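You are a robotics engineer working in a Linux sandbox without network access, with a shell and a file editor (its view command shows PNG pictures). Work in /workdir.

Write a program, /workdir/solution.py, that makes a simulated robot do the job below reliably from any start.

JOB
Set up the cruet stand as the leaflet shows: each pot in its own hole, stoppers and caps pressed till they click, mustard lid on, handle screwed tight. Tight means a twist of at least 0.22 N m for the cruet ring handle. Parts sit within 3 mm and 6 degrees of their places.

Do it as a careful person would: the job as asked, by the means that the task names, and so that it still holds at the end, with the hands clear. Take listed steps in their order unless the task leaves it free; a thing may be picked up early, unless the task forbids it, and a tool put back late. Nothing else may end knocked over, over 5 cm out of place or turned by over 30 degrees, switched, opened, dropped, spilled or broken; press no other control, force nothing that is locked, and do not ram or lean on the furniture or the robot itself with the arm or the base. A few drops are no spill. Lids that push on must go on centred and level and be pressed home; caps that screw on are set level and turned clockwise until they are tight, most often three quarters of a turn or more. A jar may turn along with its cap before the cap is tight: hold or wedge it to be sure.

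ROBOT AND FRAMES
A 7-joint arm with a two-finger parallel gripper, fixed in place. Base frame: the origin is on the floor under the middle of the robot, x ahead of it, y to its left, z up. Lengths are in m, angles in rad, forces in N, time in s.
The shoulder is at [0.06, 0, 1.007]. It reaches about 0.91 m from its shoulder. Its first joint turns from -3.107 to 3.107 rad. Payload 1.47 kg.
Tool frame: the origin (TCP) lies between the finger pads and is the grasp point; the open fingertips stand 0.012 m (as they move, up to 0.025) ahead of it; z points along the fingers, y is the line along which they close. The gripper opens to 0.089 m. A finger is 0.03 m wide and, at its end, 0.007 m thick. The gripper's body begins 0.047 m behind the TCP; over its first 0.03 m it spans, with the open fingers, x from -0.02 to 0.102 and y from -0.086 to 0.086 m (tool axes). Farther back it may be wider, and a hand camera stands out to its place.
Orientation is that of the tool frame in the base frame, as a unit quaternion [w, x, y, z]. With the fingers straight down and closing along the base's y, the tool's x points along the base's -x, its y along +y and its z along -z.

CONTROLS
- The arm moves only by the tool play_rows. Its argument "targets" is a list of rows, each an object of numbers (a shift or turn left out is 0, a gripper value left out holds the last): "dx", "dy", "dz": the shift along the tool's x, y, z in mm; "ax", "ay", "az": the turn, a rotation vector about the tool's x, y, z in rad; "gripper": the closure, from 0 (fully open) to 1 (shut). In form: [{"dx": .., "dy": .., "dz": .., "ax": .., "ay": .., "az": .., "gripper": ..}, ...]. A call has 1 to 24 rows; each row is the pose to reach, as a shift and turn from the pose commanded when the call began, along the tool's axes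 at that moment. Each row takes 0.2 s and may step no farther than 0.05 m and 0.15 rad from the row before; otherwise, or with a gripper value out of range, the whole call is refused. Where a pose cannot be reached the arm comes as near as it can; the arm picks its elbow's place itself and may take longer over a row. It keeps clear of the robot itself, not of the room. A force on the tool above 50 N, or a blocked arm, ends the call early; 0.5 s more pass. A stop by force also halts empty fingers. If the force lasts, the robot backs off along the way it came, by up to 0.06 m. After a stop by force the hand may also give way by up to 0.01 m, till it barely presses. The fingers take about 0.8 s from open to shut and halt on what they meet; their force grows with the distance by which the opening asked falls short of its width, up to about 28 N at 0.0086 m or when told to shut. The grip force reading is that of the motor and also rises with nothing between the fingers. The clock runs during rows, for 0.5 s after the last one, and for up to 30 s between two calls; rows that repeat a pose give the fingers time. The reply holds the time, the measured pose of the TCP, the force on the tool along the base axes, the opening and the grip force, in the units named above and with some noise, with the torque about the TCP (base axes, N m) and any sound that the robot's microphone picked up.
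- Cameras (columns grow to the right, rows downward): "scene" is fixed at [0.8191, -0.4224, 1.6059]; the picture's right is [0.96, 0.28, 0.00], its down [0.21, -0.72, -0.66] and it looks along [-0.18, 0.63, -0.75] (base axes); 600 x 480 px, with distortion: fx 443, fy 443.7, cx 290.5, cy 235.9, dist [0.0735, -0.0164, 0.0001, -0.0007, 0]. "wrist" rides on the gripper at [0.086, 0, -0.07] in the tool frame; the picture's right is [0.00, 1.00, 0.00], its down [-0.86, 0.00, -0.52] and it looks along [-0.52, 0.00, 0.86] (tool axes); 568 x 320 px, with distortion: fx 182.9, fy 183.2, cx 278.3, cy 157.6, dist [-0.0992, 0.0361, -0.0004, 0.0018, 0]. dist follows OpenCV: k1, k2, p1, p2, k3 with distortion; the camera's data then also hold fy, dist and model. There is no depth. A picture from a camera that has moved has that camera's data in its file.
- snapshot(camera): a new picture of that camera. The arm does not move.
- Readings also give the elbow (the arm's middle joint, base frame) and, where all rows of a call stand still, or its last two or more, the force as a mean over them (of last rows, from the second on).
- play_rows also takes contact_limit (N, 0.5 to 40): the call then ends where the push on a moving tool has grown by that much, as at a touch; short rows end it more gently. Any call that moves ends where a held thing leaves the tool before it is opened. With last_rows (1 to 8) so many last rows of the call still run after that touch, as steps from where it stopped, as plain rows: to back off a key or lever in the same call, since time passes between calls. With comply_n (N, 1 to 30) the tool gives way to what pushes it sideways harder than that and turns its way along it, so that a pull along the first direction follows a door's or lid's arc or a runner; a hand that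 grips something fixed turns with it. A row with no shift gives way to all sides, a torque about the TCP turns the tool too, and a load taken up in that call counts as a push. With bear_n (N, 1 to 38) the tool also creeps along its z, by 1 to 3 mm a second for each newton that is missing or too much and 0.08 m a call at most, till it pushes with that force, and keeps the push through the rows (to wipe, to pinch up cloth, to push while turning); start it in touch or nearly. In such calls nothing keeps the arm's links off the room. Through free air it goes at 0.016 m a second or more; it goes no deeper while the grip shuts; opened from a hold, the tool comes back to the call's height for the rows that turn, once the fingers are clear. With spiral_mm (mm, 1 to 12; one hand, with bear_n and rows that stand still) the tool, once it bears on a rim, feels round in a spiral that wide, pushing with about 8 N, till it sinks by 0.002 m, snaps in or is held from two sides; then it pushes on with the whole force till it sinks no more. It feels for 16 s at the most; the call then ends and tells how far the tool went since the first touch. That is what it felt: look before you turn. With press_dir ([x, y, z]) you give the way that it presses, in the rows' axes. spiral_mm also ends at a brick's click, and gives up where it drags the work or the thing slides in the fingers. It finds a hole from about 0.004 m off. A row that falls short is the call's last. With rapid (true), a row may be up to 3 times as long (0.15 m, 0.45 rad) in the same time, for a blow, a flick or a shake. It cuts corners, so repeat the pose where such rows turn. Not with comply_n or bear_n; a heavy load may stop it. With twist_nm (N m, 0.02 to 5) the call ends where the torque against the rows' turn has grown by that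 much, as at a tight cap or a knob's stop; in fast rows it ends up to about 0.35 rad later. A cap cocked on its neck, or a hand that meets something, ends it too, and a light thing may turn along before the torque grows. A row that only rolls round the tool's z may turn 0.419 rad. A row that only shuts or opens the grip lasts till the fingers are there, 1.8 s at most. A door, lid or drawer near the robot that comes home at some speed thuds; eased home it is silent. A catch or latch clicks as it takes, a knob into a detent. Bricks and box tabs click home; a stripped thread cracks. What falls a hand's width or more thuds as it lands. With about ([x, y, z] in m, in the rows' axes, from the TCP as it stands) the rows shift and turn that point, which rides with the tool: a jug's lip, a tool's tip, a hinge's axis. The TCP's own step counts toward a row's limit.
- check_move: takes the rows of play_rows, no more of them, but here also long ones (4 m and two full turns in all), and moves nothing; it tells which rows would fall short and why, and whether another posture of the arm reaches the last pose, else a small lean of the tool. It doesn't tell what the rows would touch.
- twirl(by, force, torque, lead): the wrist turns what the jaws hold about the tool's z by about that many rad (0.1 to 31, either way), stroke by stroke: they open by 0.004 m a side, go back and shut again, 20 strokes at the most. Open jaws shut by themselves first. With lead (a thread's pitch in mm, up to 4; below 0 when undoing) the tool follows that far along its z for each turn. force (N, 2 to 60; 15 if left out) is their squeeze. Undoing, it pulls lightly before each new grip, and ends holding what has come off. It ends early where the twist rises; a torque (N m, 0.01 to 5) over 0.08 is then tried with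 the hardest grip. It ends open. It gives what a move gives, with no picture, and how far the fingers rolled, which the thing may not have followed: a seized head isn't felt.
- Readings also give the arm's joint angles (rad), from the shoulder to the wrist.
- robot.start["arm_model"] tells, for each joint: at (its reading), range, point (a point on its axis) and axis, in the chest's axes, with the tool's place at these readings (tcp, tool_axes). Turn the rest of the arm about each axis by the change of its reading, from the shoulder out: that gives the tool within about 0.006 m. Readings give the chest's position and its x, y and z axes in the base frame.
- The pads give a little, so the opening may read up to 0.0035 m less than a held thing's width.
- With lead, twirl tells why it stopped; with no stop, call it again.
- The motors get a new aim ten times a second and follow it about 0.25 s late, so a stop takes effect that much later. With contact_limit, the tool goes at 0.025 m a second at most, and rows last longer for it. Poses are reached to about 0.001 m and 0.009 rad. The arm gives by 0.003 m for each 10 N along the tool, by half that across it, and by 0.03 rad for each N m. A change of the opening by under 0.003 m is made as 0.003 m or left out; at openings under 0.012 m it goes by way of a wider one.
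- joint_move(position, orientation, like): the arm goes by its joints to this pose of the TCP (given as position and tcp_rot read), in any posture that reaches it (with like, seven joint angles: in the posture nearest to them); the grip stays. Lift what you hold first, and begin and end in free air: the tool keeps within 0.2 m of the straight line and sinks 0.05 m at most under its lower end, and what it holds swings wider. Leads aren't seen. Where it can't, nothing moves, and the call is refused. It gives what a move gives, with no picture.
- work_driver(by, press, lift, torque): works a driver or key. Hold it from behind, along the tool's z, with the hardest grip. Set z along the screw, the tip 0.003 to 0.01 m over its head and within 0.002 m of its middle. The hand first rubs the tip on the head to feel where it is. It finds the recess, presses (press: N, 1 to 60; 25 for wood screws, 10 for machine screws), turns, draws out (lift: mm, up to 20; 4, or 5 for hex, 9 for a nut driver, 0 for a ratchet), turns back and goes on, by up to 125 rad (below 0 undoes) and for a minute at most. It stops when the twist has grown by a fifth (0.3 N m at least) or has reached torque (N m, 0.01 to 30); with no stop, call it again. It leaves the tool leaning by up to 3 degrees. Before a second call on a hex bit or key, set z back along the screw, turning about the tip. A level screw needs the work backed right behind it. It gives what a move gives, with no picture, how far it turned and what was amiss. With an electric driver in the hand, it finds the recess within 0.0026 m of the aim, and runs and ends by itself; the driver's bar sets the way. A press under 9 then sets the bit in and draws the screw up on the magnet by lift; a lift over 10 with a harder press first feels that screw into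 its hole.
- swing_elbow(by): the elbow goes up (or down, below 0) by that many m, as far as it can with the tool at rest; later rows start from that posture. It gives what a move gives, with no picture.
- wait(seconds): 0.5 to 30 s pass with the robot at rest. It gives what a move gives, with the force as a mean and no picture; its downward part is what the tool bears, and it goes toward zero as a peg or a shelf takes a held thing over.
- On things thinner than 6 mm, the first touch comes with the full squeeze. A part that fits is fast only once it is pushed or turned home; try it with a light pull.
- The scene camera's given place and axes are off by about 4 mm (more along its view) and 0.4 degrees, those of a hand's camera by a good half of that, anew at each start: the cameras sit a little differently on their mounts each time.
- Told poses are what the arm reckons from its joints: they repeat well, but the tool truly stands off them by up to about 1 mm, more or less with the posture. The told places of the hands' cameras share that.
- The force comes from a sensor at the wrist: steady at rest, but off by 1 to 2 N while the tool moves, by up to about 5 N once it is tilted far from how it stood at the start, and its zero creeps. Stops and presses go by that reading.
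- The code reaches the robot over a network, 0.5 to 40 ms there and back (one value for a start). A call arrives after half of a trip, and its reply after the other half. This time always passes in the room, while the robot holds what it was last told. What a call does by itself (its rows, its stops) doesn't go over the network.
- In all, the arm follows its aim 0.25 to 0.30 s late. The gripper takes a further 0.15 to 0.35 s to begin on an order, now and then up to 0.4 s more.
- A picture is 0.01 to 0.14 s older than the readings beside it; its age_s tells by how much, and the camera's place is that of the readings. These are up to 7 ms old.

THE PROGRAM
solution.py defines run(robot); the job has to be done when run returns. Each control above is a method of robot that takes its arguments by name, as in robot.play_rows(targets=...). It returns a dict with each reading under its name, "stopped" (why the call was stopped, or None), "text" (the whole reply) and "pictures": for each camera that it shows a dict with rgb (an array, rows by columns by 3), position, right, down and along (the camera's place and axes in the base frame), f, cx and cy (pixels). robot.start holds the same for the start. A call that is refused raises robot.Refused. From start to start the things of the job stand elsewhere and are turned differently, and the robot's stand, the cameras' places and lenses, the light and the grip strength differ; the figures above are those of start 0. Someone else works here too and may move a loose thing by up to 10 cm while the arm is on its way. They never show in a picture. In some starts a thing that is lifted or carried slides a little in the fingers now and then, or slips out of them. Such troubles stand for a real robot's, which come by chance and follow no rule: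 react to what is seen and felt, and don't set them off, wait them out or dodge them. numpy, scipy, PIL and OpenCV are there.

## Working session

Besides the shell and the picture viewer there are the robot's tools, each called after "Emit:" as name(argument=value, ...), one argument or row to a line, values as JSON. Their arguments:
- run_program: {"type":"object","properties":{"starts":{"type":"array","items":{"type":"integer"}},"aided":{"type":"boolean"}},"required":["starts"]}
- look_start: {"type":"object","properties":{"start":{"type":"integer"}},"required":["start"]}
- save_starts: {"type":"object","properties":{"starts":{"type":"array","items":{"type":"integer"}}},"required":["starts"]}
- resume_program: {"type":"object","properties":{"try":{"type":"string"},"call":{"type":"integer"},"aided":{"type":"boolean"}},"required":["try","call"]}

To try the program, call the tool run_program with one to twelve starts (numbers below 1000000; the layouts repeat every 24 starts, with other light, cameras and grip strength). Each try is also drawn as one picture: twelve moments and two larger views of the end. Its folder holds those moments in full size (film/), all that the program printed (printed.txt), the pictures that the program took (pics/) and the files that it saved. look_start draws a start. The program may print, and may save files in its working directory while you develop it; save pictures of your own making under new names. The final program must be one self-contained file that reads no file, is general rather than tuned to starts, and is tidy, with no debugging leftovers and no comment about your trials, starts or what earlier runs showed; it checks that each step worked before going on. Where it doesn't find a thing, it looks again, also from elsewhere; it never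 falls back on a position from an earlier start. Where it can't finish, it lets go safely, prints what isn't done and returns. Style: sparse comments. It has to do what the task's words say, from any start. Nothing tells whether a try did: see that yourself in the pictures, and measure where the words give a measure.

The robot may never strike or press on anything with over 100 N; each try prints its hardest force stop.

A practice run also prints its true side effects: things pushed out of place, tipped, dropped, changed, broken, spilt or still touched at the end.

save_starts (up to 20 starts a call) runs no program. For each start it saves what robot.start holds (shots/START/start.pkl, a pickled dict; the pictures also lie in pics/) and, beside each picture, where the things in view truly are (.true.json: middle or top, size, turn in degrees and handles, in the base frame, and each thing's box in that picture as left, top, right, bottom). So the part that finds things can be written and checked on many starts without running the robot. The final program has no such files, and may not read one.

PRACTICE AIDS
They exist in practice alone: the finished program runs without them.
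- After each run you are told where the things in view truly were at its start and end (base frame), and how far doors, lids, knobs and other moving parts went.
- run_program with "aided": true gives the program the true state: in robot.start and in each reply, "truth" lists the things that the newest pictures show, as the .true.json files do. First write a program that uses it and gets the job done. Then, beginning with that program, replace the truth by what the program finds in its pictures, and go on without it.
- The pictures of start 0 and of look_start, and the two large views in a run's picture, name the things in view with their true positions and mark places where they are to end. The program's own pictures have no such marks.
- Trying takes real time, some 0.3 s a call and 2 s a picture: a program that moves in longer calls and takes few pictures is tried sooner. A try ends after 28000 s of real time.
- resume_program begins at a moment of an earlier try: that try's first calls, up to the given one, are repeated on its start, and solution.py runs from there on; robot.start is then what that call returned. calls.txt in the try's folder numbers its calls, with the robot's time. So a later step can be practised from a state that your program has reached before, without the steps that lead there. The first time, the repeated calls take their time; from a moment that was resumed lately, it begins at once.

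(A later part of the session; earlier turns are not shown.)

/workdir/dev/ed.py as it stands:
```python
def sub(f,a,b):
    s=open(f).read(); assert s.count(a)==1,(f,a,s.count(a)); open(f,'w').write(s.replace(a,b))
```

```bash
cd /workdir/dev; cat p8_job.py
```

```text
from p7_plan import *  # DEV


# ---------------------------------------------------------------- the job

@dataclass
class Step:
    kind: str
    host: str
    seat: tuple  # in mm on the host
    entry: float  # how far above the seat the part may first touch
    press: float = 0.0  # how far above the seat it may stay till it is pressed or screwed down
    part: Thing = None
    tight: bool = False

    def __str__(self):
        return f'the {self.kind} on the {self.host}'


def leaflet_steps():
    def pots(*kinds):
        return [Step(kind, 'gallery', (*SEATS[kind][:2], -28), 0.034) for kind in kinds]

    return [Step('sleeve', 'foot', (0, 0, 22), 0.076), Step('gallery', 'foot', (0, 0, 50), 0.048),
            *pots('mustard', 'pepper', 'salt'), Step('lid', 'mustard', (0, 0, 47), 0.007, 0.002),
            *[Step('cap', host, (0, 0, 56), 0.008, 0.006) for host in ('pepper', 'salt')], *pots('vinegar', 'oil'),
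            *[Step('stopper', host, (0, 0, 103), 0.011, 0.004) for host in ('vinegar', 'oil')],
            Step('handle', 'gallery', (0, 0, 30), 0.018, 0.008)]


MISHAPS = (Trouble, ValueError, IndexError)  # the last two come of pictures that show too little to fit
TIGHT = 0.42  # N m, well above what is asked and well below what the thread bears
FARTHEST = 0.678  # from the shoulder, where the hand can still stand upright over the ring


def fingertip_grips(kind):
    """Poses with the shut fingertips just over the part's top."""
    lean = np.arange(-30, 31, 10) * DEG
    R = rot(np.outer(np.pi - lean, [0, 1, 0]))
    touch = np.c_[-0.015 * np.sign(lean), 0 * lean, np.full(len(lean), tip_depth(0))]
    return Grips(frame(R, touch - R[:, :, 2] * (KINDS[kind].height + 0.006)), np.abs(lean), 0.0)


class Job:
    def __init__(self, robot):
        self.things, self.steps = [], leaflet_steps()
        self.arm = Arm(robot, self.things)
        self.eyes, self.planner = Eyes(self.arm), Planner(self.arm)

    def run(self):
        self.persist(self.eyes.survey, 3)
        for _ in range(3):
            for step in self.left():
                log('=========', step)  # DEV
                self.persist(lambda: self.complete(step), 8)
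            self.persist(self.inspect, 3)
            if not self.left():
                return self.withdraw()
        raise Trouble('the parts do not stay on the stand')

    def left(self):
        return [step for step in self.steps if not (step.part and step.part.placed)]

    def inspect(self):
        """Looks the whole stand over; a part that is missing has to be put on again."""
        views = self.eyes.examine_stand(3)
        for step in self.steps:
            seen = [presence(view, step.part, self.eyes.others(step.part)) for view in views]
            log('  inspect', step.kind, np.round(seen, 2).tolist())  # DEV
            if max((share for visible, share in seen if visible > 0.3), default=1) < 0.25:
                step.part.placed = step.tight = False

    def persist(self, action, attempts):
        for left in reversed(range(attempts)):
            try:
                return action()
            except MISHAPS as trouble:
                log('TROUBLE', trouble, log_trace(trouble))  # DEV
                self.get_clear()
                if not left:
                    raise

    def get_clear(self):
        """Lets go of whatever is not being carried, and lifts the hand."""
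        with contextlib.suppress(Trouble):
            if not self.arm.held and self.arm.squeezing:
                self.arm.grip(self.arm.width + 0.012)
            if self.arm.T[2, 3] < TABLE + 0.25:
                self.arm.nudge(UP * 0.05, contact_limit=15)

    def withdraw(self):
        if self.arm.held:
            self.set_down()
        self.eyes.glance(self.eyes.stand.middle, 0.42)

    def host(self, step):
        return self.eyes.named(step.host)[0]

    def seat(self, step):
        return self.host(step).T @ frame(p=np.multiply(step.seat, MM))

    def seats(self, step):
        return self.seat(step)[None] if step.kind == 'gallery' else self.seat(step) @ TURNS

    def choose(self, step):
        loose = [thing for thing in self.eyes.named(step.kind) if not thing.placed]
        if not loose:
            loose = [self.eyes.search(step.kind, self.eyes.stand.middle, self.things)]
            self.things += loose
        return loose[0]

    def complete(self, step):
        """Works on the step till a look shows that it is done."""
        part = step.part = step.part or self.choose(step)
        for _ in range(7):
            if self.arm.held:
                self.set_down()
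            self.bring_in_reach()
            views = self.eyes.examine(part, seat=self.seat(step)[:3, 3])
            if not self.eyes.notice(views, part):
                continue
            if norm(part.T[:3, 3] - self.seat(step)[:3, 3]) < 0.03 and self.eyes.follow_stand(views) > 5 * MM:
                self.eyes.examine_stand()
                continue
            off, tilt = part.T[:3, 3] - self.seat(step)[:3, 3], angle_between(part.axis, UP)
            tilt = min(tilt, np.pi - tilt) if part.kind == 'sleeve' else tilt
            off += (part.middle - UP * KINDS[part.kind].height / 2 - part.T[:3, 3]) * (part.kind == 'sleeve')
            log('  off seat', off / MM, 'tilt %.0f' % (tilt / DEG))  # DEV
            home = norm(off * [0.7, 0.7, 1]) < 3 * MM and tilt < 6 * DEG
            if home and (step.tight or not step.press):
                part.T, part.placed = standing(part, 1, self.seat(step)[2, 3]).T, True
                log_things(self.eyes, 'done')  # DEV
                return
            if step.press and norm(off[:2]) < 4 * MM and off[2] < step.press + 3 * MM and tilt < 15 * DEG:
                step.tight = self.screw(part) if part.kind == 'handle' else self.press(step)
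            elif self.in_the_way(step):
                self.move_aside(self.in_the_way(step)[0])
            else:
                self.move(step, views)
        raise Trouble(f'{step} does not stay in place')

    def loose(self, step):
        return [thing for thing in self.things if thing.kind in PARTS and not thing.placed and thing is not step.part]

    def in_the_way(self, step):
        path = np.vstack([Thing(step.kind, shifted(self.seat(step), UP * height)).skin(600)
                          for height in np.linspace(0, step.entry + 0.02, 6)])
        return [thing for thing in self.loose(step) if thing.distance(path).min() < 3 * MM]

    def move_aside(self, thing):
        views = self.eyes.examine(thing)
        plan = self.planner.aside(thing)
        if not plan:
            raise Trouble(f'the {thing.kind} cannot be taken out of the way')
        self.pick(thing, plan[0], views)
        self.set_down(plan[1])

    def move(self, step, views):
        part, seats, step.tight = step.part, self.seats(step), False
        plan = self.planner.plan(part, seats, step.entry + 0.04, 2 if step.press else 1)
        if not plan:
            near = [thing for thing in self.loose(step) if thing.distance(part.middle) < 0.07]
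            if not near:
                raise Trouble(f'the {part.kind} cannot be gripped where it is')
            return self.move_aside(min(near, key=lambda thing: thing.distance(part.middle)))
        self.pick(part, plan[0], views)
        if plan[1] is seats:
            self.insert(step)
        else:
            self.set_down(plan[1])

    def hover(self, way):
        arm = self.arm
        if way.opening < arm.width:
            arm.grip(way.opening)
        T = shifted(way.T, way.away * HOVER)
        arm.travel(T, arm.chain.inverse(T[None], way.q)[0][0])
        if way.opening > arm.width + 2 * MM:
            arm.grip(way.opening)

    def grasp(self, part, way, views):
        arm, before = self.arm, part.T
        log_way('grasp', way)  # DEV
        self.hover(way)
        self.eyes.confirm(part, views)
        part.T = part.T @ inv(before) @ way.pose
        T = part.T @ inv(way.hold)
        try:
            arm.line(shifted(T, way.away * 0.6 * HOVER))
            arm.line(shifted(T, way.away * 2 * MM), 0.005, contact_limit=5)
            if norm((arm.T - T)[:3, 3]) > 5 * MM:
                raise Trouble(f'the hand met something at the {part.kind}')
            arm.reach(T, contact_limit=5)
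            arm.grip(0)
            if abs(arm.width + MM - way.width) > 3.5 * MM:
                raise Trouble(f'the fingers missed the {part.kind}')
        except Trouble:
            arm.grip(way.opening)
            arm.line(shifted(T, way.away * HOVER))
            raise

    def pick(self, part, way, views):
        arm = self.arm
        self.grasp(part, way, views)
        hold = inv(arm.T) @ part.T
        hold[:3, :3] = swing(hold[:3, 2], hold[:3, 2] * [1, 0, 1]) @ hold[:3, :3]
        hold[1, 3] = 0
        if part.kind == 'gallery':
            hold[:3, :3] = swing(way.hold[:3, 2], hold[:3, 2]) @ way.hold[:3, :3]
        arm.held, arm.hold, arm.taken = part, hold, hold
        log_held(self.eyes)  # DEV
        arm.nudge(UP * 0.05, step=0.012)
        self.eyes.look()

    def carry(self, way, rise):
        T = shifted(way.T, UP * rise)
        self.arm.travel(T, self.arm.chain.inverse(T[None], way.q)[0][0])

    def release(self, way):
        arm = self.arm
        arm.held = None
        arm.grip(way.opening)
        arm.nudge(way.away * HOVER, step=0.012)

    def set_down(self, poses=None):
        """Puts the held part on the table, in one of the poses if it can be."""
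        arm, part = self.arm, self.arm.held
        spots = [*self.planner.rests(part), *self.planner.rests(part, (180,))]
        options = [] if poses is None else [(poses, np.array([0, 2, 4, 6, 9]) * MM)]
        options += [(poses, [drop * MM]) for drop in (0, 3, 7, 15) for spot in spots for poses in spot]
        way = next(filter(None, itertools.starmap(self.planner.placing, options)), None)
        if not way:
            raise Trouble(f'there is no place to put the {part.kind} down')
        log_way('set down', way)  # DEV
        self.carry(way, 0.05)
        arm.reach(shifted(way.T, UP * 0.012), 2 * MM)
        arm.line(shifted(way.T, -UP * MM), 0.002, contact_limit=3)
        self.release(way)

    def aim(self, step, way, views):
        """The tool's pose with the part in its seat, by a new look at both; none if they are not as planned."""
        views.append(self.eyes.look())
        host = self.host(step)
        if self.eyes.follow_stand(views) > 5 * MM:
            self.arm.nudge(UP * 0.04)
            self.eyes.examine_stand()
            return None
        if host.kind in TURNED and len(views) == 1:  # from lower down the held part hides it
            before = host.T  # DEV
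            refine(host, views, self.eyes.others(host), SNUG)
            log('  host moved', (host.T - before)[:3, 3] / MM, log_error(host))  # DEV
        seat = self.seat(step)
        T = (seat if step.kind == 'gallery' else frame(way.pose[:3, :3], seat[:3, 3])) @ inv(self.arm.hold)
        change = norm((T - way.T)[:3, 3] * [1, 1, 0.5]) + 0.05 * norm(rotvec((inv(way.T) @ T)[:3, :3]))
        return T if change < 5 * MM else None

    def insert(self, step):
        arm = self.arm
        for _ in range(4):
            way = self.planner.placing(self.seats(step), (0, 2.5 * MM), step.entry + 0.04, 2 if step.press else 1)
            if not way:
                break
            log_way('insert', way)  # DEV
            self.carry(way, step.entry + 0.04)
            views = []
            for above in (0.008, 0.003):
                T = self.aim(step, way, views)
                if T is None:
                    break
                arm.reach(shifted(T, UP * (step.entry + above)), 0.5 * MM, contact_limit=6)
            else:
                if self.lower(step, T):
                    return self.release(way)
                arm.line(shifted(T, UP * (step.entry + 0.04)), 0.01)
        raise Trouble(f'{step} does not go in')

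    def lower(self, step, T):
        """Lowers the held part into its seat, feeling for the way if it stops short."""
        arm = self.arm
        log_held(self.eyes)  # DEV
        zero = arm.force
        for force, feel in ((5, 0), (10, 0), (5, 4), (5, 6)):
            if feel:
                if norm((arm.T - T)[:2, 3]) > MM:
                    arm.nudge(UP * 2 * MM)
                    arm.line(shifted(T, UP * (left + MM)), contact_limit=3)
                arm.call('play_rows', targets=[{}] * 3, bear_n=8, spiral_mm=feel, press_dir=(-UP @ arm.T[:3, :3]).tolist())
            arm.ease(zero)
            arm.nudge(UP * (T[2, 3] - arm.T[2, 3] - 2 * MM), step=0.003, contact_limit=force, comply_n=2.5)
            left = arm.T[2, 3] - T[2, 3]
            log('  lowered', force, feel, 'left', (arm.T - T)[:3, 3] / MM, arm.force - zero)  # DEV
            if left < (step.press + 1.5 * MM if step.press else 6 * MM):
                break
        else:
            return False
        if step.kind == 'lid':
            step.tight = arm.push(15, zero, max(left, 0) + 3 * MM) or arm.T[2, 3] < T[2, 3] + 1.5 * MM
        elif step.kind in ('cap', 'stopper'):
            step.tight = arm.push(30, zero, max(left, 0) + 3 * MM)
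        arm.ease(zero)
        return True

    def press(self, step):
        """Presses the part home with the shut fingertips."""
        arm, part = self.arm, step.part
        top = standing(part, 1, part.middle[2] - KINDS[part.kind].height / 2)
        ways = cheapest(Stance(arm, part, fingertip_grips(part.kind), top.T @ TURNS, 0.02))[1]
        if not ways:
            raise Trouble(f'{step} cannot be reached to press it')
        log_way('press', ways[0])  # DEV
        arm.grip(0)
        self.carry(ways[0], 0.03)
        self.eyes.confirm(part, [])
        arm.reach(ways[0].T)
        zero = arm.force
        arm.nudge(-UP * 0.012, step=0.002, contact_limit=4)
        arm.push(45, zero, step.press + 3 * MM)
        arm.ease(zero)
        arm.nudge(UP * 0.04)
        return True

    def screw(self, handle):
        """Turns the ring, half a turn at a time, till it is tight."""
        arm = self.arm
        T = frame(tool_rot(heading(handle.T[:3, 0])), handle.at(0.11))
        (q,), _ = arm.chain.postures(T[None])
        windows = np.array([0, -0.6, 0.6, -1.2, 1.2])[:, None] + np.linspace(-np.pi / 2, np.pi / 2, 13)
        postures = np.c_[np.tile(q[:6], (windows.size, 1)), windows.ravel()]
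        links, tools = arm.chain.balls(postures)
        gaps = clearance(np.concatenate([moved(tools, hand_balls(0.075)), links], 1), self.eyes.others(handle), 0.015)
        first, *_, last = windows[gaps.reshape(windows.shape).min(1).argmax()]
        q[6] = first + (q[6] - first) % np.pi
        T = arm.chain.forward(q[None])[0][0]
        self.grasp(handle, Way(T, inv(T) @ handle.T, 2 * RING_WIRE, 0.04, UP, q), [])
        zero, turned, gently, firm = arm.twist(), 0.0, 0, 0
        while firm < 2 and turned < 14 * np.pi:
            if arm.q[6] > last + (0.4 if gently else -0.1):
                arm.grip(0.075)
                arm.roll(-np.pi, 0.39)
                arm.grip(0)
            before = arm.q[6]
            if gently:
                arm.roll(0.04, 0.02)
                twist = arm.twist() - zero
                firm, gently = firm + (twist > TIGHT), gently - (twist < 0.12)
                log('  twist %.2f' % twist)  # DEV
            elif arm.roll(last - before, 0.2, twist_nm=0.15)['stopped']:
                gently = 8
            turned += arm.q[6] - before
        log('  turned %.2f' % (turned / 2 / np.pi))  # DEV
        arm.grip(0.04)
        arm.nudge(UP * 0.05)
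        return firm >= 2

    def bring_in_reach(self):
        """Slides the stand nearer if the ring could not be turned where it stands."""
        arm, stand = self.arm, self.eyes.stand
        if norm((stand.middle - arm.chain.shoulder)[:2]) < FARTHEST:
            return
        views = self.eyes.examine_stand()
        foot, loose = self.eyes.named('foot')[0], [thing for thing in self.things if not thing.placed]
        length, way = grid(np.arange(0.005, 0.13, 0.005), np.arange(-60, 61, 15) * DEG)
        shifts = length[:, None] * level(heading(arm.chain.shoulder - stand.middle) + way)
        shifts = shifts[norm((stand.middle + shifts - arm.chain.shoulder)[:, :2]) < FARTHEST - 0.008][:40]
        path = foot.skin(1500) + shifts[:, None, None] * np.array([0.4, 0.7, 1])[:, None, None]
        gaps = clearance(as_balls(path), loose, 0.006, 0).min(1)
        ways = cheapest(self.planner.stances(stand, stand.T[None], 0.01)[0])[1]
        if not len(shifts) or gaps.max() < MM or not ways:
            return
        self.grasp(stand, ways[0], views)
        before = arm.T
        arm.nudge(shifts[gaps.argmax()], step=0.005, contact_limit=25)
        self.eyes.move_stand(shifted(stand.T, (arm.T - before)[:3, 3] * [1, 1, 0]))
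        self.release(ways[0])
        self.eyes.examine_stand()


def run(robot):
    job = Job(robot)
    dev_start(job)  # DEV
    try:
        job.run()
        print('The cruet stand is set up.')
    except MISHAPS as trouble:
        with contextlib.suppress(*MISHAPS):
            job.withdraw()
        print(f'Stopped because {trouble}. Not done: {", ".join(map(str, job.left())) or "the last check"}.')
    finally:  # DEV
        dev_end(job)  # DEV
```

```bash
cd /workdir/dev; cat train.py; cat mk3.py; cat devlog.py; cat brief.sh; cat t7.py; ls; ls ../nets; du -sh ../data; df -h /workdir | tail -1; free -m; nproc; lscpu | grep -E "Model name|Flags" | cut -c1-1500
```

```text
import os,sys
os.environ['OPENBLAS_NUM_THREADS']='1'; os.environ['OMP_NUM_THREADS']='1'
import numpy as np,cv2,glob,pickle,time,multiprocessing as mp
from scipy.linalg.blas import sgemm
cv2.setNumThreads(0)
NC=15; CH=(24,32,48,48); CROP=96; F=np.float32
def shapes():
    L=[(3,3,12,CH[0]),(3,3,CH[0],CH[0])]
    for a,b in zip(CH,CH[1:]): L+=[(4*a,b),(3,3,b,b),(3,3,b,b)]
    for a,b in list(zip(CH,CH[1:]))[::-1]: L+=[(b,4*a),(3,3,a,a)]
    return L+[(3,3,CH[0],CH[0]),(CH[0],4*(NC+1))]
def views(flat):
    out=[];i=0
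    for s in shapes():
        n=int(np.prod(s)); out.append((flat[i:i+n].reshape(s),flat[i+n:i+n+s[-1]])); i+=n+s[-1]
    return out
NP=sum(int(np.prod(s))+s[-1] for s in shapes())
def fold(x):
    n,h,w,c=x.shape; return x.reshape(n,h//2,2,w//2,2,c).transpose(0,1,3,2,4,5).reshape(n,h//2,w//2,4*c)
def unfold(x):
    n,h,w,c=x.shape; return x.reshape(n,h,w,2,2,c//4).transpose(0,1,3,2,4,5).reshape(n,2*h,2*w,c//4)
def padflat(x):
    n,h,w,c=x.shape; m=w+2; P=np.zeros((n*(h+1)*(w+1)+2*m,c),F); P[m:-m].reshape(n,h+1,w+1,c)[:,:h,:w]=x; return P
def shiftconv(P,W,shape,flip=False):
    n,h,w,_=shape; m=w+2; M=len(P)-2*m; out=np.empty((M,W.shape[2 if flip else 3]),F)
    for k in range(9):
        i,j=divmod(k,3); o=((i-1)*(w+1)+j-1)*(-1 if flip else 1)+m
        sgemm(1.0,W[i,j].T,P[o:o+M].T,beta=float(k>0),c=out.T,overwrite_c=1,trans_a=flip)
    return out.reshape(n,h+1,w+1,-1)[:,:h,:w]
class Tape:
    def __init__(s,W,G): s.W,s.G,s.i,s.saved=W,G,0,[]
    def conv(s,x):
        w,b=s.W[s.i]; s.i+=1; P=padflat(x); y=shiftconv(P,w,x.shape)+b; np.maximum(y,0,out=y); s.saved.append((P,y)); return y
    def mix(s,x):
        w,b=s.W[s.i]; s.i+=1; s.saved.append(x); y=x.reshape(-1,x.shape[-1])@w; y+=b; return y.reshape(x.shape[:3]+(-1,))
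    def bconv(s,g,need=True):
        s.i-=1; w,b=s.W[s.i]; gw,gb=s.G[s.i]; P,y=s.saved.pop(); D=padflat(g*(y>0)); wd=g.shape[2]; m=wd+2; M=len(P)-2*m; d=D[m:-m]
        gb+=np.ones(M,F)@d
        for k in range(9):
            i,j=divmod(k,3); o=(i-1)*(wd+1)+j-1+m; gw[i,j]+=P[o:o+M].T@d
        if need: return shiftconv(D,w,g.shape,True)
    def bmix(s,g):
        s.i-=1; w,b=s.W[s.i]; gw,gb=s.G[s.i]; x=s.saved.pop(); d=g.reshape(-1,g.shape[-1]); gw+=x.reshape(len(d),-1).T@d; gb+=np.ones(len(d),F)@d
        return (d@w.T).reshape(x.shape)
def step(W,G,x,lab,wt):
    """lab: (n,h/2,w/2,4,9) sub-pixel ids, wt: (n,h/2,w/2,4)"""
    t=Tape(W,G); x=t.conv(t.conv(fold(x))); sk=[]
    for _ in range(3): sk.append(x); x=t.mix(fold(x)); x=x+t.conv(t.conv(x))
    while sk: x=unfold(t.mix(x))+sk.pop(); x=x+t.conv(x)
    y=t.mix(t.conv(x)); shp=y.shape; y=np.ascontiguousarray(y.reshape(-1,NC+1).T); lab=lab.reshape(-1,9); wt=wt.ravel(); N=len(wt)
    z=y[:NC]; z-=z.max(0); np.maximum(z,-40,out=z); np.exp(z,out=z); z/=z.sum(0); y[NC]=0.5+0.5*np.tanh(y[NC]/2)
    ar=np.arange(N); c=np.minimum(lab[:,4]&31,NC-1); loss=float(wt@-np.log(z[c,ar]+1e-7))
    mixed=np.nonzero((lab!=lab[:,4:5]).any(1)&(wt>0))[0]; pure=np.ones(N,F); pure[mixed]=0
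    z[c,ar]-=pure; y[NC]-=pure*(lab[:,4]>=32)
    for k in range(9): l=lab[mixed,k]; z[l&31,mixed]-=1/9; y[NC,mixed]-=(l>=32)/9
    sq=float((y[:,mixed]**2).sum()); y*=wt; y[np.abs(y)<1e-9]=0
    g=t.bconv(t.bmix(np.ascontiguousarray(y.T).reshape(shp)))
    for _ in range(3): g=g+t.bconv(g); sk.append(g); g=t.bmix(fold(g))
    for _ in range(3): g=g+t.bconv(t.bconv(g)); g=unfold(t.bmix(g))+sk.pop()
    t.bconv(t.bconv(g),False)
    return np.array([loss,wt.sum(),sq,len(mixed)])
PICK=np.array([0,.3,.3,1.2,1.2,1.5,1,1.2,1.2,1.2,1.6,.9,.9,1.6,1.8])
BAL=np.array([0,.3,.3,1,1,2.2,1,1.6,1,1.3,1.4,.8,.8,1.7,1.5])
def index(files):
    try: C=pickle.load(open('/workdir/nets/index.pkl','rb'))
    except OSError: C={}
    for f in files:
        key=(f,os.path.getmtime(f))
        if key not in C: ids=cv2.imread(f[:-4]+'.lab.png',0)[1::3,1::3]; C[key]=np.bincount(np.where(ids==255,0,ids&31).ravel(),minlength=NC)
    pickle.dump(C,open('/workdir/nets/index.pkl','wb')); N=np.array([C[f,os.path.getmtime(f)] for f in files]); P=np.minimum(N,2500)**.8*(N>40)
    return P/P.sum(0)
def crops(files,rng,per=4):
    while True:
        focus=rng.choice(NC,p=BAL/BAL.sum()); f=files[rng.choice(len(files),p=INDEX[:,focus])]; im=cv2.imread(f); big=cv2.imread(f[:-4]+'.lab.png',0); ids=big[1::3,1::3]; H,Wd=ids.shape
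        cls=np.where(ids==255,0,ids&31).astype(np.uint8); cnt=np.bincount(cls.ravel(),minlength=NC); pr=PICK*np.minimum(1,cnt/150)*(1+(cnt>900)*.6)+1e-6; pr[focus]+=1.5*pr.sum()
        for _ in range(per):
            if rng.random()<.8 and pr.max()>.01:
                v,u=np.nonzero(cls==rng.choice(NC,p=pr/pr.sum()))
                if not len(v): continue
                k=rng.integers(len(v)); cu,cv=u[k]+rng.uniform(-22,22),v[k]+rng.uniform(-22,22)
            else: cu,cv=rng.uniform(0,Wd),rng.uniform(0,H)
            if rng.random()<.35:
                sc=np.exp(rng.uniform(-.5,.25)); a=rng.uniform(0,6.3); M=sc*np.array([[np.cos(a),-np.sin(a)],[np.sin(a),np.cos(a)]]); o=np.array([cu,cv])-M@[47.5,47.5]
                x=cv2.warpAffine(im,np.c_[M,o],(CROP,CROP),flags=cv2.INTER_CUBIC|cv2.WARP_INVERSE_MAP,borderMode=cv2.BORDER_REFLECT)
                l=cv2.warpAffine(big,np.c_[M,3*o+1-M@[1,1]],(3*CROP,3*CROP),flags=cv2.INTER_NEAREST|cv2.WARP_INVERSE_MAP,borderValue=255)
            else:
                u0,v0=int(np.clip(cu-48,0,Wd-CROP)),int(np.clip(cv-48,0,H-CROP)); x=im[v0:v0+CROP,u0:u0+CROP]; l=big[3*v0:3*(v0+CROP),3*u0:3*(u0+CROP)]
                if rng.random()<.5: x,l=x[:,::-1],l[:,::-1]
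                if rng.random()<.6: k=rng.integers(4); x,l=np.rot90(x,k),np.rot90(l,k)
            x=np.ascontiguousarray(x).astype(F); l=np.ascontiguousarray(l)
            if rng.random()<.35: x=cv2.GaussianBlur(x,(0,0),rng.uniform(.3,.9))
            elif rng.random()<.15: x=np.maximum(x+(x-cv2.GaussianBlur(x,(0,0),1))*rng.uniform(0,.8),0)
            sat=np.exp(rng.normal(0,.12)); M=np.diag(np.exp(rng.normal(0,.05,3)+rng.normal(0,.035)*np.array([1,0,-1])+rng.normal(0,.17)))@(sat*np.eye(3)+(1-sat)/3)
            x=np.maximum(cv2.transform(x,M),0)
            if rng.random()<.25: x*=np.exp(cv2.resize((rng.normal(0,.15,(3,3,1))+rng.normal(0,.06,(3,3,1))*[1,0,-.7]).astype(F),(CROP,CROP),interpolation=cv2.INTER_CUBIC))
            x=128*(x/128)**F(np.exp(rng.normal(0,.09)))
            if rng.random()<.5: x+=rng.standard_normal((CROP,CROP,3 if rng.random()<.5 else 1),F)*F(rng.uniform(0,4))
            x=np.sqrt(np.clip(x,0,255))/3-F(3.3)
            c=np.ascontiguousarray(l[1::3,1::3]); ign=cv2.dilate(l,np.ones((3,3),np.uint8))[1::3,1::3]==255
            p=np.where((c==255)|((c&31)<3),0,c).astype(np.uint8); k=np.ones((5,5),np.uint8); near=cv2.dilate(p,k)!=cv2.erode(p,k)
            wt=np.where(ign,0,np.where(near,4,np.where((p&31)>4,2,1))).astype(F)
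            yield x,fold(l.reshape(CROP,3,CROP,3).transpose(0,2,1,3).reshape(1,CROP,CROP,9))[0],fold(wt[None,...,None])[0]
def work(me,nw,files,flat,grads,bar,steps,lr0,out):
    rng=np.random.default_rng(int(time.time())+me); src=crops(files,rng); buf=[next(src) for _ in range(300)]
    W=views(flat); G=views(grads[me]); m=np.zeros(NP,F); v=np.zeros(NP,F); m2=np.zeros(NP,F); st=0; t0=time.time(); decay=np.zeros(NP,F)
    for w,b in views(decay): w[:]=0.03
    for it in range(1,steps+1):
        grads[me]=0
        for _ in range(8//nw):
            B=[]
            for _ in range(2): k=rng.integers(len(buf)); B.append(buf[k]); buf[k]=next(src)
            st=st+step(W,G,*map(np.stack,zip(*B)))
        bar.wait(); g=grads.sum(0)/F(16*CROP*CROP); bar.wait()
        n=np.sqrt(g@g); ref=n if it==1 else .98*ref+.02*min(n,3*ref); g*=F(min(1,2*ref/n))
        m+=F(.1)*(g-m); v+=F(.01)*(g*g-v); lr=lr0*min(1,it/200)*min(1,(1.005-it/steps)/.6)
        upd=(m/F(1-.9**it))/(np.sqrt(v/F(1-.99**it))+F(1e-8)); m2+=F(.05)*(g-m2)
        for (u,_),(n_,_) in list(zip(views(upd),views(F(.95)*m2+F(.05)*g)))[:-1]:
            X=n_.reshape(-1,n_.shape[-1]); tr=X.shape[0]>X.shape[1]; X=X.T if tr else X; X=X/(np.linalg.norm(X)+F(1e-12))
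            for _ in range(5): A=X@X.T; X=F(3.4445)*X+(F(-4.775)*A+F(2.0315)*(A@A))@X
            u[:]=((X.T if tr else X)*F(.25*np.sqrt(X.shape[1]))).reshape(u.shape)
        flat-=F(lr)*(upd+decay*flat)
        if me==0 and (it%500==0 or it==steps):
            print(it,'loss %.4f edge %.4f'%(st[0]/st[1],st[2]/st[3]),'%.0fs'%(time.time()-t0),flush=True); st=0
            pickle.dump([(w.copy(),b.copy()) for w,b in W],open(out+'.tmp','wb')); os.replace(out+'.tmp',out)
if __name__=='__main__':
    out,steps,lr0,nw=sys.argv[1],int(sys.argv[2]),float(sys.argv[3]),int(sys.argv[4]); rng=np.random.default_rng(0)
    flat=np.zeros(NP,F)
    for k,(w,b) in enumerate(views(flat)): w[:]=rng.normal(0,np.sqrt((1.3 if w.ndim==4 else .6)/np.prod(w.shape[:-1])),w.shape)
    if len(sys.argv)>5:
        for (w,b),(w0,b0) in zip(views(flat),pickle.load(open(sys.argv[5],'rb'))): w[:]=w0; b[:]=b0
    files=[f for f in glob.glob('/workdir/data/*.png') if not f.endswith('.lab.png') and os.path.exists(f[:-4]+'.lab.png')]; print(NP,'params',len(files),'pictures',flush=True)
    INDEX=index(files)
    grads=np.frombuffer(mp.RawArray('f',nw*NP),F).reshape(nw,NP); bar=mp.Barrier(nw)
    P=[mp.Process(target=work,args=(i,nw,files,flat,grads,bar,steps,lr0,out)) for i in range(nw)]
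    [p.start() for p in P]; [p.join() for p in P]
# labels for full runs: mk3.py NET MODE RUN...   (MODE 0: priors only for held parts, 1: refit them by the net)
from label import *
from p5_fit import *
from mk2 import oriented,useful
import glob,sys,time,shutil
net=Segmenter(pickle.load(open(sys.argv[1],'rb'))); MODE=int(sys.argv[2]); BIG=('rack','rails','leaflet')
def build(S):
    inst=[]
    for i,s in enumerate(S):
        s['heldrec']=None; recs=[(NAMES[t['name']],t) for t in s['truth'] if t['name'] in NAMES]
        if s['held']:
            c=[t for k,t in recs if k==s['held']]; m=Thing(s['held'],s['T']@s['hold']).middle
            if c and min(norm(m-t['centre']) for t in c)<.03: s['heldrec']=min(c,key=lambda t:norm(m-t['centre']))
        for k,t in recs:
            if t is s['heldrec']: continue
            for e in inst[::-1]:
                if e['k']==k and np.abs(np.subtract(e['t']['centre'],t['centre'])).max()<(.0011 if k in BIG else .0005) and abs(e['t']['tilt']-t['tilt'])<2 and (k in TURNED or abs((e['t']['yaw']-t['yaw']+180)%360-180)<(1.5 if k in BIG else .5)): e['seen'].append(i); break
            else: inst.append(dict(k=k,t=t,seen=[i]))
    for e in inst:
        t=e['t']; e['th'],e['ok']=truth_thing(e['k'],t); e['T0']=e['th'].T; e['idx']=[]
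    for i,s in enumerate(S):
        s['here'],s['maybe']=[],[]
        for k in {e['k'] for e in inst}:
            n=(2 if k in('cap','stopper') else 1)-(s['held']==k); C=[e for e in inst if e['k']==k]; gap=lambda e:min(abs(j-i) for j in e['seen'])
            far=lambda e,L:all(norm(np.subtract(e['t']['centre'],o['t']['centre']))>.012 for o in L)
            here=[e for e in C if i in e['seen']]
            for e in sorted(C,key=gap):
                if len(here)>=n or not far(e,here): continue
                same=[j for o in C if not far(o,[e]) for j in o['seen']]; a,b=min(same),max(same)
                rivals=[o for o in C if far(o,[e]+here) and any((b<j if i>b else j<a) for j in o['seen'])]
                if a<=i<=b or (not rivals or k in BIG) and not any(S[j]['held']==k for j in range(min(i,b),max(i,a))): here.append(e)
            if len(here)<n:
                for side in(-1,1):
                    L=sorted([e for e in C if far(e,here) and any((j-i)*side>0 for j in e['seen'])],key=lambda e:min(abs(j-i) for j in e['seen'] if (j-i)*side>0))
                    s['maybe']+=L[:n-len(here)]
            s['here']+=here
            for e in here: e['idx'].append(i)
    return inst
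def ghost(th): return (Thing('blob',frame(p=th.middle)),KINDS[th.kind].bound+.003) if KINDS[th.kind].bound<.1 else (th,.006)
for r in sys.argv[3:]:
    S=pickle.load(open(r+'/shots.pkl','rb')); name=r.split('/')[-1]; t0=time.time(); mount=S[-1]['mount'].copy()
    V=[View(s,net(s['rgb'][:ROWS]),s['T'],s['width'],mount) for s in S]; I=build(S)
    for s,v in zip(S,V): v.carried=[Thing(s['held'],s['T']@s['hold'])] if s['held'] else []
    oth=lambda e:[o['th'] for o in S[e['seen'][len(e['seen'])//2]]['here'] if o['k']!=e['k']]
    def edges(e,n=8):
        lee=([4e-4,4e-4,2e-4,.002,.002,.006] if e['k']!='leaflet' else [1e-3]*3+[.01]*3) if e['ok'] and e['k']!='handle' else [4e-4]*3+([.03]*3 if 3<e['t']['tilt']<88 else [.01]*3)
        E=Edges(e['th'],useful(e['th'],V,e['seen'],n*(2 if e['k'] in('foot','gallery') else 1)),oth(e),np.array(lee),most=60); E.anchor=e['T0']; return E
    def some(L): return [E for E in (edges(e) for e in L if useful(e['th'],V,e['seen'],1)) if len(E.own)]
    for sc in ((6,4,3),(2,1.5,1.2)): fit(some([e for e in I if e['ok'] and e['k']!='leaflet' and len(e['seen'])>4]),sc,mount)
    msg=[]
    for e in I:
        if not e['ok']:
            k=e['th'].kind; views=useful(e['th'],V,e['seen'],8); H=oriented(k,e['t'])
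            if e['t']['tilt']<=2 and k!='gallery': e['th']=truth_thing(k,dict(e['t'],tilt=0))[0]; e['T0']=e['th'].T; e['ok']=True; continue
            if not H or not views: msg.append(f'NONE {k}'); continue
            P=Patch(H[0],views,oth(e),40); sc=np.array([P.agreement(h) for h in H]); b=H[sc.argmax()]
            e['th']=b; e['T0']=b.T; e['ok']=sc.max()>.45 or e['t']['tilt']>85 and len(H)<3; msg.append('%s/%d %.2f'%(k,e['t']['tilt'],sc.max()))
    Es=some([e for e in I if e['ok'] and (MODE or len(e['seen'])>4)])
    for j in range(0,len(Es),20): fit(Es[j:j+20],(3,2,1.5,1.2))
    med=np.median(np.abs(np.concatenate([E.miss for E in Es]))); holds=[]
    for i,(s,v) in enumerate(zip(S,V)):
        v.told=v.T; v.mount=np.eye(4); ths=[e['th'] for e in s['here'] if e['ok']]
        Es=[E for E in (Edges(Thing(t.kind,t.T),[v],[o for o in ths if o is not t],np.full(6,1e-6),most=40) for t in ths if t.kind!='leaflet' and v.project(t.skin(12))[1].any()) if len(E.own)]
        if Es: fit(Es,(3,2,1.5,1.2),v.mount,slack=[5e-4]*3+[.0015]*3)
        s['tool']=v.T@inv(mount)@inv(camera_pose(s))@s['T']; s['cam']=v.T
        if s['heldrec']:
            p=apply(inv(s['tool']),np.array(s['heldrec']['centre'])); h=Thing(s['held'],s['hold'])
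            if s['held']=='gallery': p=p+h.T[:3,1]*MM
            a=(s['tool']@s['hold'])[2,2]; s['good']=abs(np.degrees(np.arccos(np.clip(a,-1,1)))-s['heldrec']['tilt'])<2.5 or s['held']=='sleeve' and abs(np.degrees(np.arccos(np.clip(-a,-1,1)))-s['heldrec']['tilt'])<2.5
            if holds and holds[-1]['idx'][-1]==i-1 and holds[-1]['k']==s['held'] and norm(holds[-1]["p"][-1]-p)<.0028: holds[-1]['idx'].append(i); holds[-1]['p'].append(p)
            else: holds.append(dict(k=s['held'],idx=[i],p=[p]))
    ys=[np.mean(h['p'],0)[1] for h in holds if h['k']!='gallery']; y0=np.median(ys) if ys else 0
    for h in holds:
        T=S[h['idx'][0]]['hold']; p=np.mean(h['p'],0); p[1]=y0+(p[1]-y0)*(h['k']=='gallery'); h['T']=shifted(T,p-Thing(h['k'],T).middle)
        if MODE:
            views=[]
            for i in h['idx']: w=View(S[i],V[i].maps,np.eye(4),S[i]['width'],np.eye(4)); w.told=inv(S[i]['tool'])@S[i]['cam']; views.append(w)
            th=refine(Thing(h['k'],h['T']),views,[],np.array([6e-4,4e-4,6e-4,.005,.015,.005])); h['moved']=(th.middle-p)/MM; h['T']=th.T
        for i in h['idx']: S[i]['inhand']=h['T']
    print(name,len(S),np.round(mount[:3,3]*1e3,1),np.round(rotvec(mount[:3,:3])*1e3,1),'med %.2f y0 %.1f sd %.1f'%(med,y0/MM,np.std(ys)/MM),*msg,flush=True)
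    for i,(s,v) in enumerate(zip(S,V)):
        L=[(e['th'],0) if e['ok'] else ghost(e['th']) for e in s['here']]+[ghost(e['th']) for e in s['maybe']]
        L+=[(Thing(k,T),.03 if k=='leaflet' else .005) for k,T,_ in S[-1]['things'] if k in BIG and not any(e['k']==k for e in s['here'])]
        if 'inhand' in s: th=Thing(s['held'],s['tool']@s['inhand']); L.append((th,0) if s['good'] else (th,.006))
        elif s['held']: L.append((Thing(s['held'],s['T']@s['hold']),.005))
        f=f'../data/{name}_{i:03d}'; cv2.imwrite(f+'.png',s['rgb'][:ROWS]); cv2.imwrite(f+'.lab.png',render(v,L,s['rgb']))
    pickle.dump(dict(mount=mount,holds=holds,tools=[s['tool'] for s in S],cams=[s['cam'] for s in S],I=[dict(k=e['k'],T=e['th'].T,t=e['t'],idx=e['idx'],ok=e['ok']) for e in I]),open(r+'/fitted.pkl','wb')); print(' %.0fs'%(time.time()-t0),flush=True)
import os,sys,time,pickle,numpy as np
np.set_printoptions(precision=3,suppress=True,linewidth=220)
_f=None
NAMES={'cruet stand foot':'foot','cruet spacer sleeve':'sleeve','cruet gallery plate':'gallery','stoneware oil cruet':'oil','stoneware vinegar cruet':'vinegar','china salt pot':'salt','china pepper pot':'pepper','stoneware mustard pot':'mustard','mustard pot lid':'lid','cruet stopper':'stopper','shaker cap':'cap','cruet ring handle':'handle','cruet gallery board':'rails','cruet pot board':'rack','cruet stand leaflet':'leaflet'}
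class _D: truth=[]; seen={}; shots=[]; job=None; calls=0; bad=0
class Abort(BaseException): pass
LIMITS=[12,1900]
def log(*a):
    global _f
    if _f is None: _f=open('log.txt','a',buffering=1) if '/runs/' in os.getcwd() else sys.stdout
    print(*a,file=_f)
    if a and isinstance(a[0],str) and a[0] in('TROUBLE','SEEK'):
        _D.bad+=1
        if _D.bad>LIMITS[0]: raise Abort('too many troubles')
def log_reply(name,args,r):
    _D.calls+=1
    extra=[l[:110] for l in r['text'].split('\n') if not l.startswith(('clock','position','tcp_rot','ft_force','moment','gripper_w','grasp_f','joint','elbow','chest','mean'))]
    a={k:v for k,v in args.items() if k not in('targets','position','orientation','like','press_dir')}
    if 'targets' in args: a['n']=len(args['targets']); a['to']=[round(v,3 if k[0] in 'ag' else 1) for k,v in args['targets'][-1].items()]
    if 'like' in args:
        d=np.abs(np.array(args['like'])-r['joint angles']).max()
        if d>0.1: a['offlike']=round(d,2)
    log('    .',_D.calls,r['clock'],name,a,r['position'],r['ft_force'],r['gripper_width'],*extra)
    if r['clock']>LIMITS[1]: raise Abort('too long')
def dev_weights():
    return pickle.load(open('/workdir/nets/current.pkl','rb'))
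def dev_start(job):
    _D.job=job; robot=job.arm.robot
    class Tap:
        start=robot.start; Refused=robot.Refused
        def __getattr__(s,n): return getattr(robot,n)
        def snapshot(s,**k):
            r=robot.snapshot(**k); _D.truth=r.get('truth') or []; _D.calls+=1; new={}
            for t in _D.truth:
                if t['name'] in NAMES: new.setdefault(NAMES[t['name']],[]).append(t)
            for k,v in new.items(): _D.seen[k]=v if len(v)==2 or k not in('cap','stopper') else v+[t for t in _D.seen.get(k,[]) if np.abs(np.subtract(t['centre'],v[0]['centre'])).max()>.015][:1]
            return r
    job.arm.robot=Tap()
def log_view(eyes,picture,view):
    a=eyes.arm
    _D.shots.append(dict(picture,T=view.tool,q=a.q,width=a.width,truth=_D.truth,call=_D.calls,mount=eyes.mount.copy(),held=a.held and a.held.kind,hold=a.hold,things=[(t.kind,t.T,t.placed) for t in eyes.things if t is not a.held]))
    log('    . %d picture #%d'%(_D.calls,len(_D.shots)-1))
    if len(_D.shots)%25==0: dev_save()
def dev_save():
    if '/runs/' in os.getcwd(): pickle.dump(_D.shots,open('shots.pkl','wb'))
def dev_end(job): dev_save(); log('END, cpu %.0f'%time.process_time())
def log_error(th):
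    c=_D.seen.get(th.kind)
    if not c: return ''
    m=th.middle-(th.T[:3,1]*.001 if th.kind=='gallery' else 0)
    t=min(c,key=lambda t:np.abs(m-t['centre']).max()); tilt=np.degrees(np.arccos(np.clip(th.axis[2],-1,1)))
    s='ERR %s tilt %.0f/%d'%(np.round((m-t['centre'])*1e3,1),tilt,t['tilt'])
    if th.kind in('foot','gallery','rack','rails','leaflet'): s+=' yaw %.1f'%((np.degrees(np.arctan2(th.T[1,0],th.T[0,0]))-t['yaw']+180)%360-180)
    return s
def log_things(eyes,tag):
    if tag=='done': return
    for t in eyes.things: log('  ',tag,t.kind,t.middle,log_error(t))
def _lean(h): return np.degrees(np.arctan2(h[0,2],-h[2,2]))
def log_way(tag,w): log('  %s lean %.0f tilt %.0f hold %s opening %.0f away %s j7 %.1f'%(tag,_lean(w.hold),np.degrees(np.arccos(min(1,-w.T[2,2]))),w.hold[:3,3]*1e3,w.opening*1e3,w.away.round(1),w.q[6]))
def log_held(eyes): log('  hold',eyes.arm.hold[:3,3]*1e3,'lean %.1f'%_lean(eyes.arm.hold))
def log_hold(eyes,view,firm,slid,ag):
    I=np.linalg.inv(view.tool); now=type(firm)(firm.kind,view.tool@eyes.arm.hold); d=lambda t:'%s %.1f'%(((t.middle-now.middle)@view.tool[:3,:3]*1e3).round(1),_lean(I@t.T)-_lean(eyes.arm.hold))
    log('  in hand firm %.2f'%ag[0],d(firm),'slid %.2f'%ag[1],d(slid),'prior',log_error(now))
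def log_trace(e):
    import traceback
    return 'BUG '+traceback.format_exc() if isinstance(e,(ValueError,IndexError)) else ''
#!/bin/bash
# one line per step: brief.sh RUN...
for r in "$@"; do echo "### $r"; grep 'TROUBLE\|SEEK\|REFUSED\|====\|plan \|lowered [0-9]* True\|lowered 10\|turned\|press lean\|truth moved\|heard: [^s]' /workdir/runs/$r/log.txt | sed 's/.*heard/heard/; s/lowered \([0-9]*\) \(.\).* left/L\1\2/; s/plan [a-z]* direct/p/; s/press lean.*/press/; s/\] \[.*/]/' | grep -v '^ *p \([0-3]\).* best \1' | cut -c1-70 | awk '/=====/{printf " %s:",$3;next}{gsub(/  +/," ");printf " |%s",$0}' | cut -c1-${W:-900}; echo; done
# offline: why placing fails
from p8_job import *
import sys
class R: pass
def load(run,i):
    S=pickle.load(open(f'../runs/{run}/shots.pkl','rb')); s=S[i]; n=int(run.split('start')[-1]); rb=R(); rb.start=pickle.load(open(f'../shots/{n%24}/start.pkl','rb'))
    things=[Thing(*t) for t in s['things']]; A=Arm(rb,things); A.q,A.T,A.width=s['q'],s['T'],s['width']
    if s['held']: A.held=Thing(s['held'],s['T']@s['hold']); A.hold=s['hold']; things.append(A.held)
    return A,s
if __name__=='__main__':
  for run,i in [('022_start62',15),('022_start62',43),('022_start55',52),('022_start55',56),('022_start66',15),('022_start66',100),('022_start61',16),('022_start61',20),('022_start61',42)]:
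    A,s=load(run,i); P=Planner(A); st=next(x for x in leaflet_steps() if x.kind==A.held.kind); host=next(t for t in A.things if t.kind==st.host)
    seats=host.T@frame(p=np.multiply(st.seat,MM))@TURNS
    print(run,i,A.held.kind,'width',A.width,'hold',A.hold[:3,3]*1e3,'way',P.placing(seats,st.entry+.04) is not None)
    T=seats@inv(A.hold); S=Stance(A,A.held,Grips(A.hold[None],np.zeros(1),A.width+MM),seats,st.entry+.04)
    print('  possible',S.unchecked.sum(),'tilt',angle_between(T[0,:3,2],-UP)/DEG)
    for w in (A.width+MM,A.width+.01,A.width+.021):
        b=moved(T,hand_balls(min(w,OPEN))); print('  ',np.round(np.minimum(clearance(b,S.fixed),clearance(b,S.loose))*1e3,1).max(), 'own',own_gap(A.held.kind,A.hold[None],hand_balls(min(w,OPEN))).min()*1e3)
__pycache__
brief.sh
build.py
cal0.py
devlog.py
e1.py
e2.py
e3.py
e4.py
e5.py
e6.py
ed.py
geo0.py
kin0.py
label.py
mc.py
mk1.py
mk2.py
mk3.py
ml.py
mo.py
mont.py
moves.py
p1_base.py
p2_shapes.py
p3_arm.py
p4_view.py
p5_fit.py
p6_eyes.py
p7_plan.py
p8_job.py
seated.sh
shp.py
shp2.py
slides.py
t1.py
t10.py
t11.py
t12.py
t2.py
t3.py
t4.py
t5.py
t6.py
t7.py
t8.py
t9.py
teach.py
train.py
truth.py
current.pkl
index.pkl
n1.log
n1.pkl
n2.log
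n2.pkl
n3.log
n3.pkl
n4.log
n4.pkl
n5.log
n5.pkl
n6.log
n6.pkl
n7.log
n7.pkl
n8.log
n8.pkl
1.6G	../data
/dev/vda        252G   13G   69G  16% /
               total        used        free      shared  buff/cache   available
Mem:            3984         410        2250          13        1584        3574
Swap:              0           0           0
2bash: lscpu: command not found
```

```bash
cd /workdir/dev; python3 - <<'EOF'
from ed import sub
sub('mine.py',"if not f.endswith('.lab.png'))","if not f.endswith('.lab.png') and os.path.exists(f[:-4]+'.lab.png'))")
EOF
time timeout 575 python3 mine.py ../nets/n8.pkl && python3 mh.py ../nets/hard.pkl 0
```

```text
7449 pictures 63657 blobs
    foot recall 0.975 prec 0.987 | taken for bg 0.006 gallery 0.006 sleeve 0.004 | false bg 0.005 gallery 0.003
 gallery recall 0.986 prec 0.983 | taken for bg 0.003 stopper 0.003 pepper 0.003 | false bg 0.007 foot 0.004
  sleeve recall 0.903 prec 0.607 | taken for foot 0.028 bg 0.025 board 0.021 | false bg 0.255 foot 0.078
 mustard recall 0.969 prec 0.937 | taken for lid 0.019 gallery 0.006 bg 0.002 | false bg 0.034 lid 0.014
     lid recall 0.971 prec 0.943 | taken for mustard 0.023 bg 0.002 gallery 0.002 | false mustard 0.029 bg 0.020
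    salt recall 0.929 prec 0.518 | taken for bg 0.028 board 0.012 cap 0.009 | false bg 0.433 board 0.020
  pepper recall 0.921 prec 0.845 | taken for bg 0.019 foot 0.014 board 0.013 | false bg 0.064 board 0.034
     cap recall 0.946 prec 0.924 | taken for bg 0.013 board 0.010 handle 0.010 | false bg 0.037 handle 0.011
     oil recall 0.982 prec 0.979 | taken for bg 0.009 board 0.003 gallery 0.002 | false bg 0.014 leaflet 0.003
 vinegar recall 0.979 prec 0.972 | taken for bg 0.010 gallery 0.003 board 0.002 | false bg 0.020 leaflet 0.002
 stopper recall 0.980 prec 0.891 | taken for gallery 0.013 bg 0.004 sleeve 0.001 | false gallery 0.038 board 0.033
  handle recall 0.887 prec 0.759 | taken for bg 0.053 board 0.018 cap 0.013 | false bg 0.179 board 0.017
63657
real	6m16.130s
user	10m10.588s
sys	1m12.866s
```

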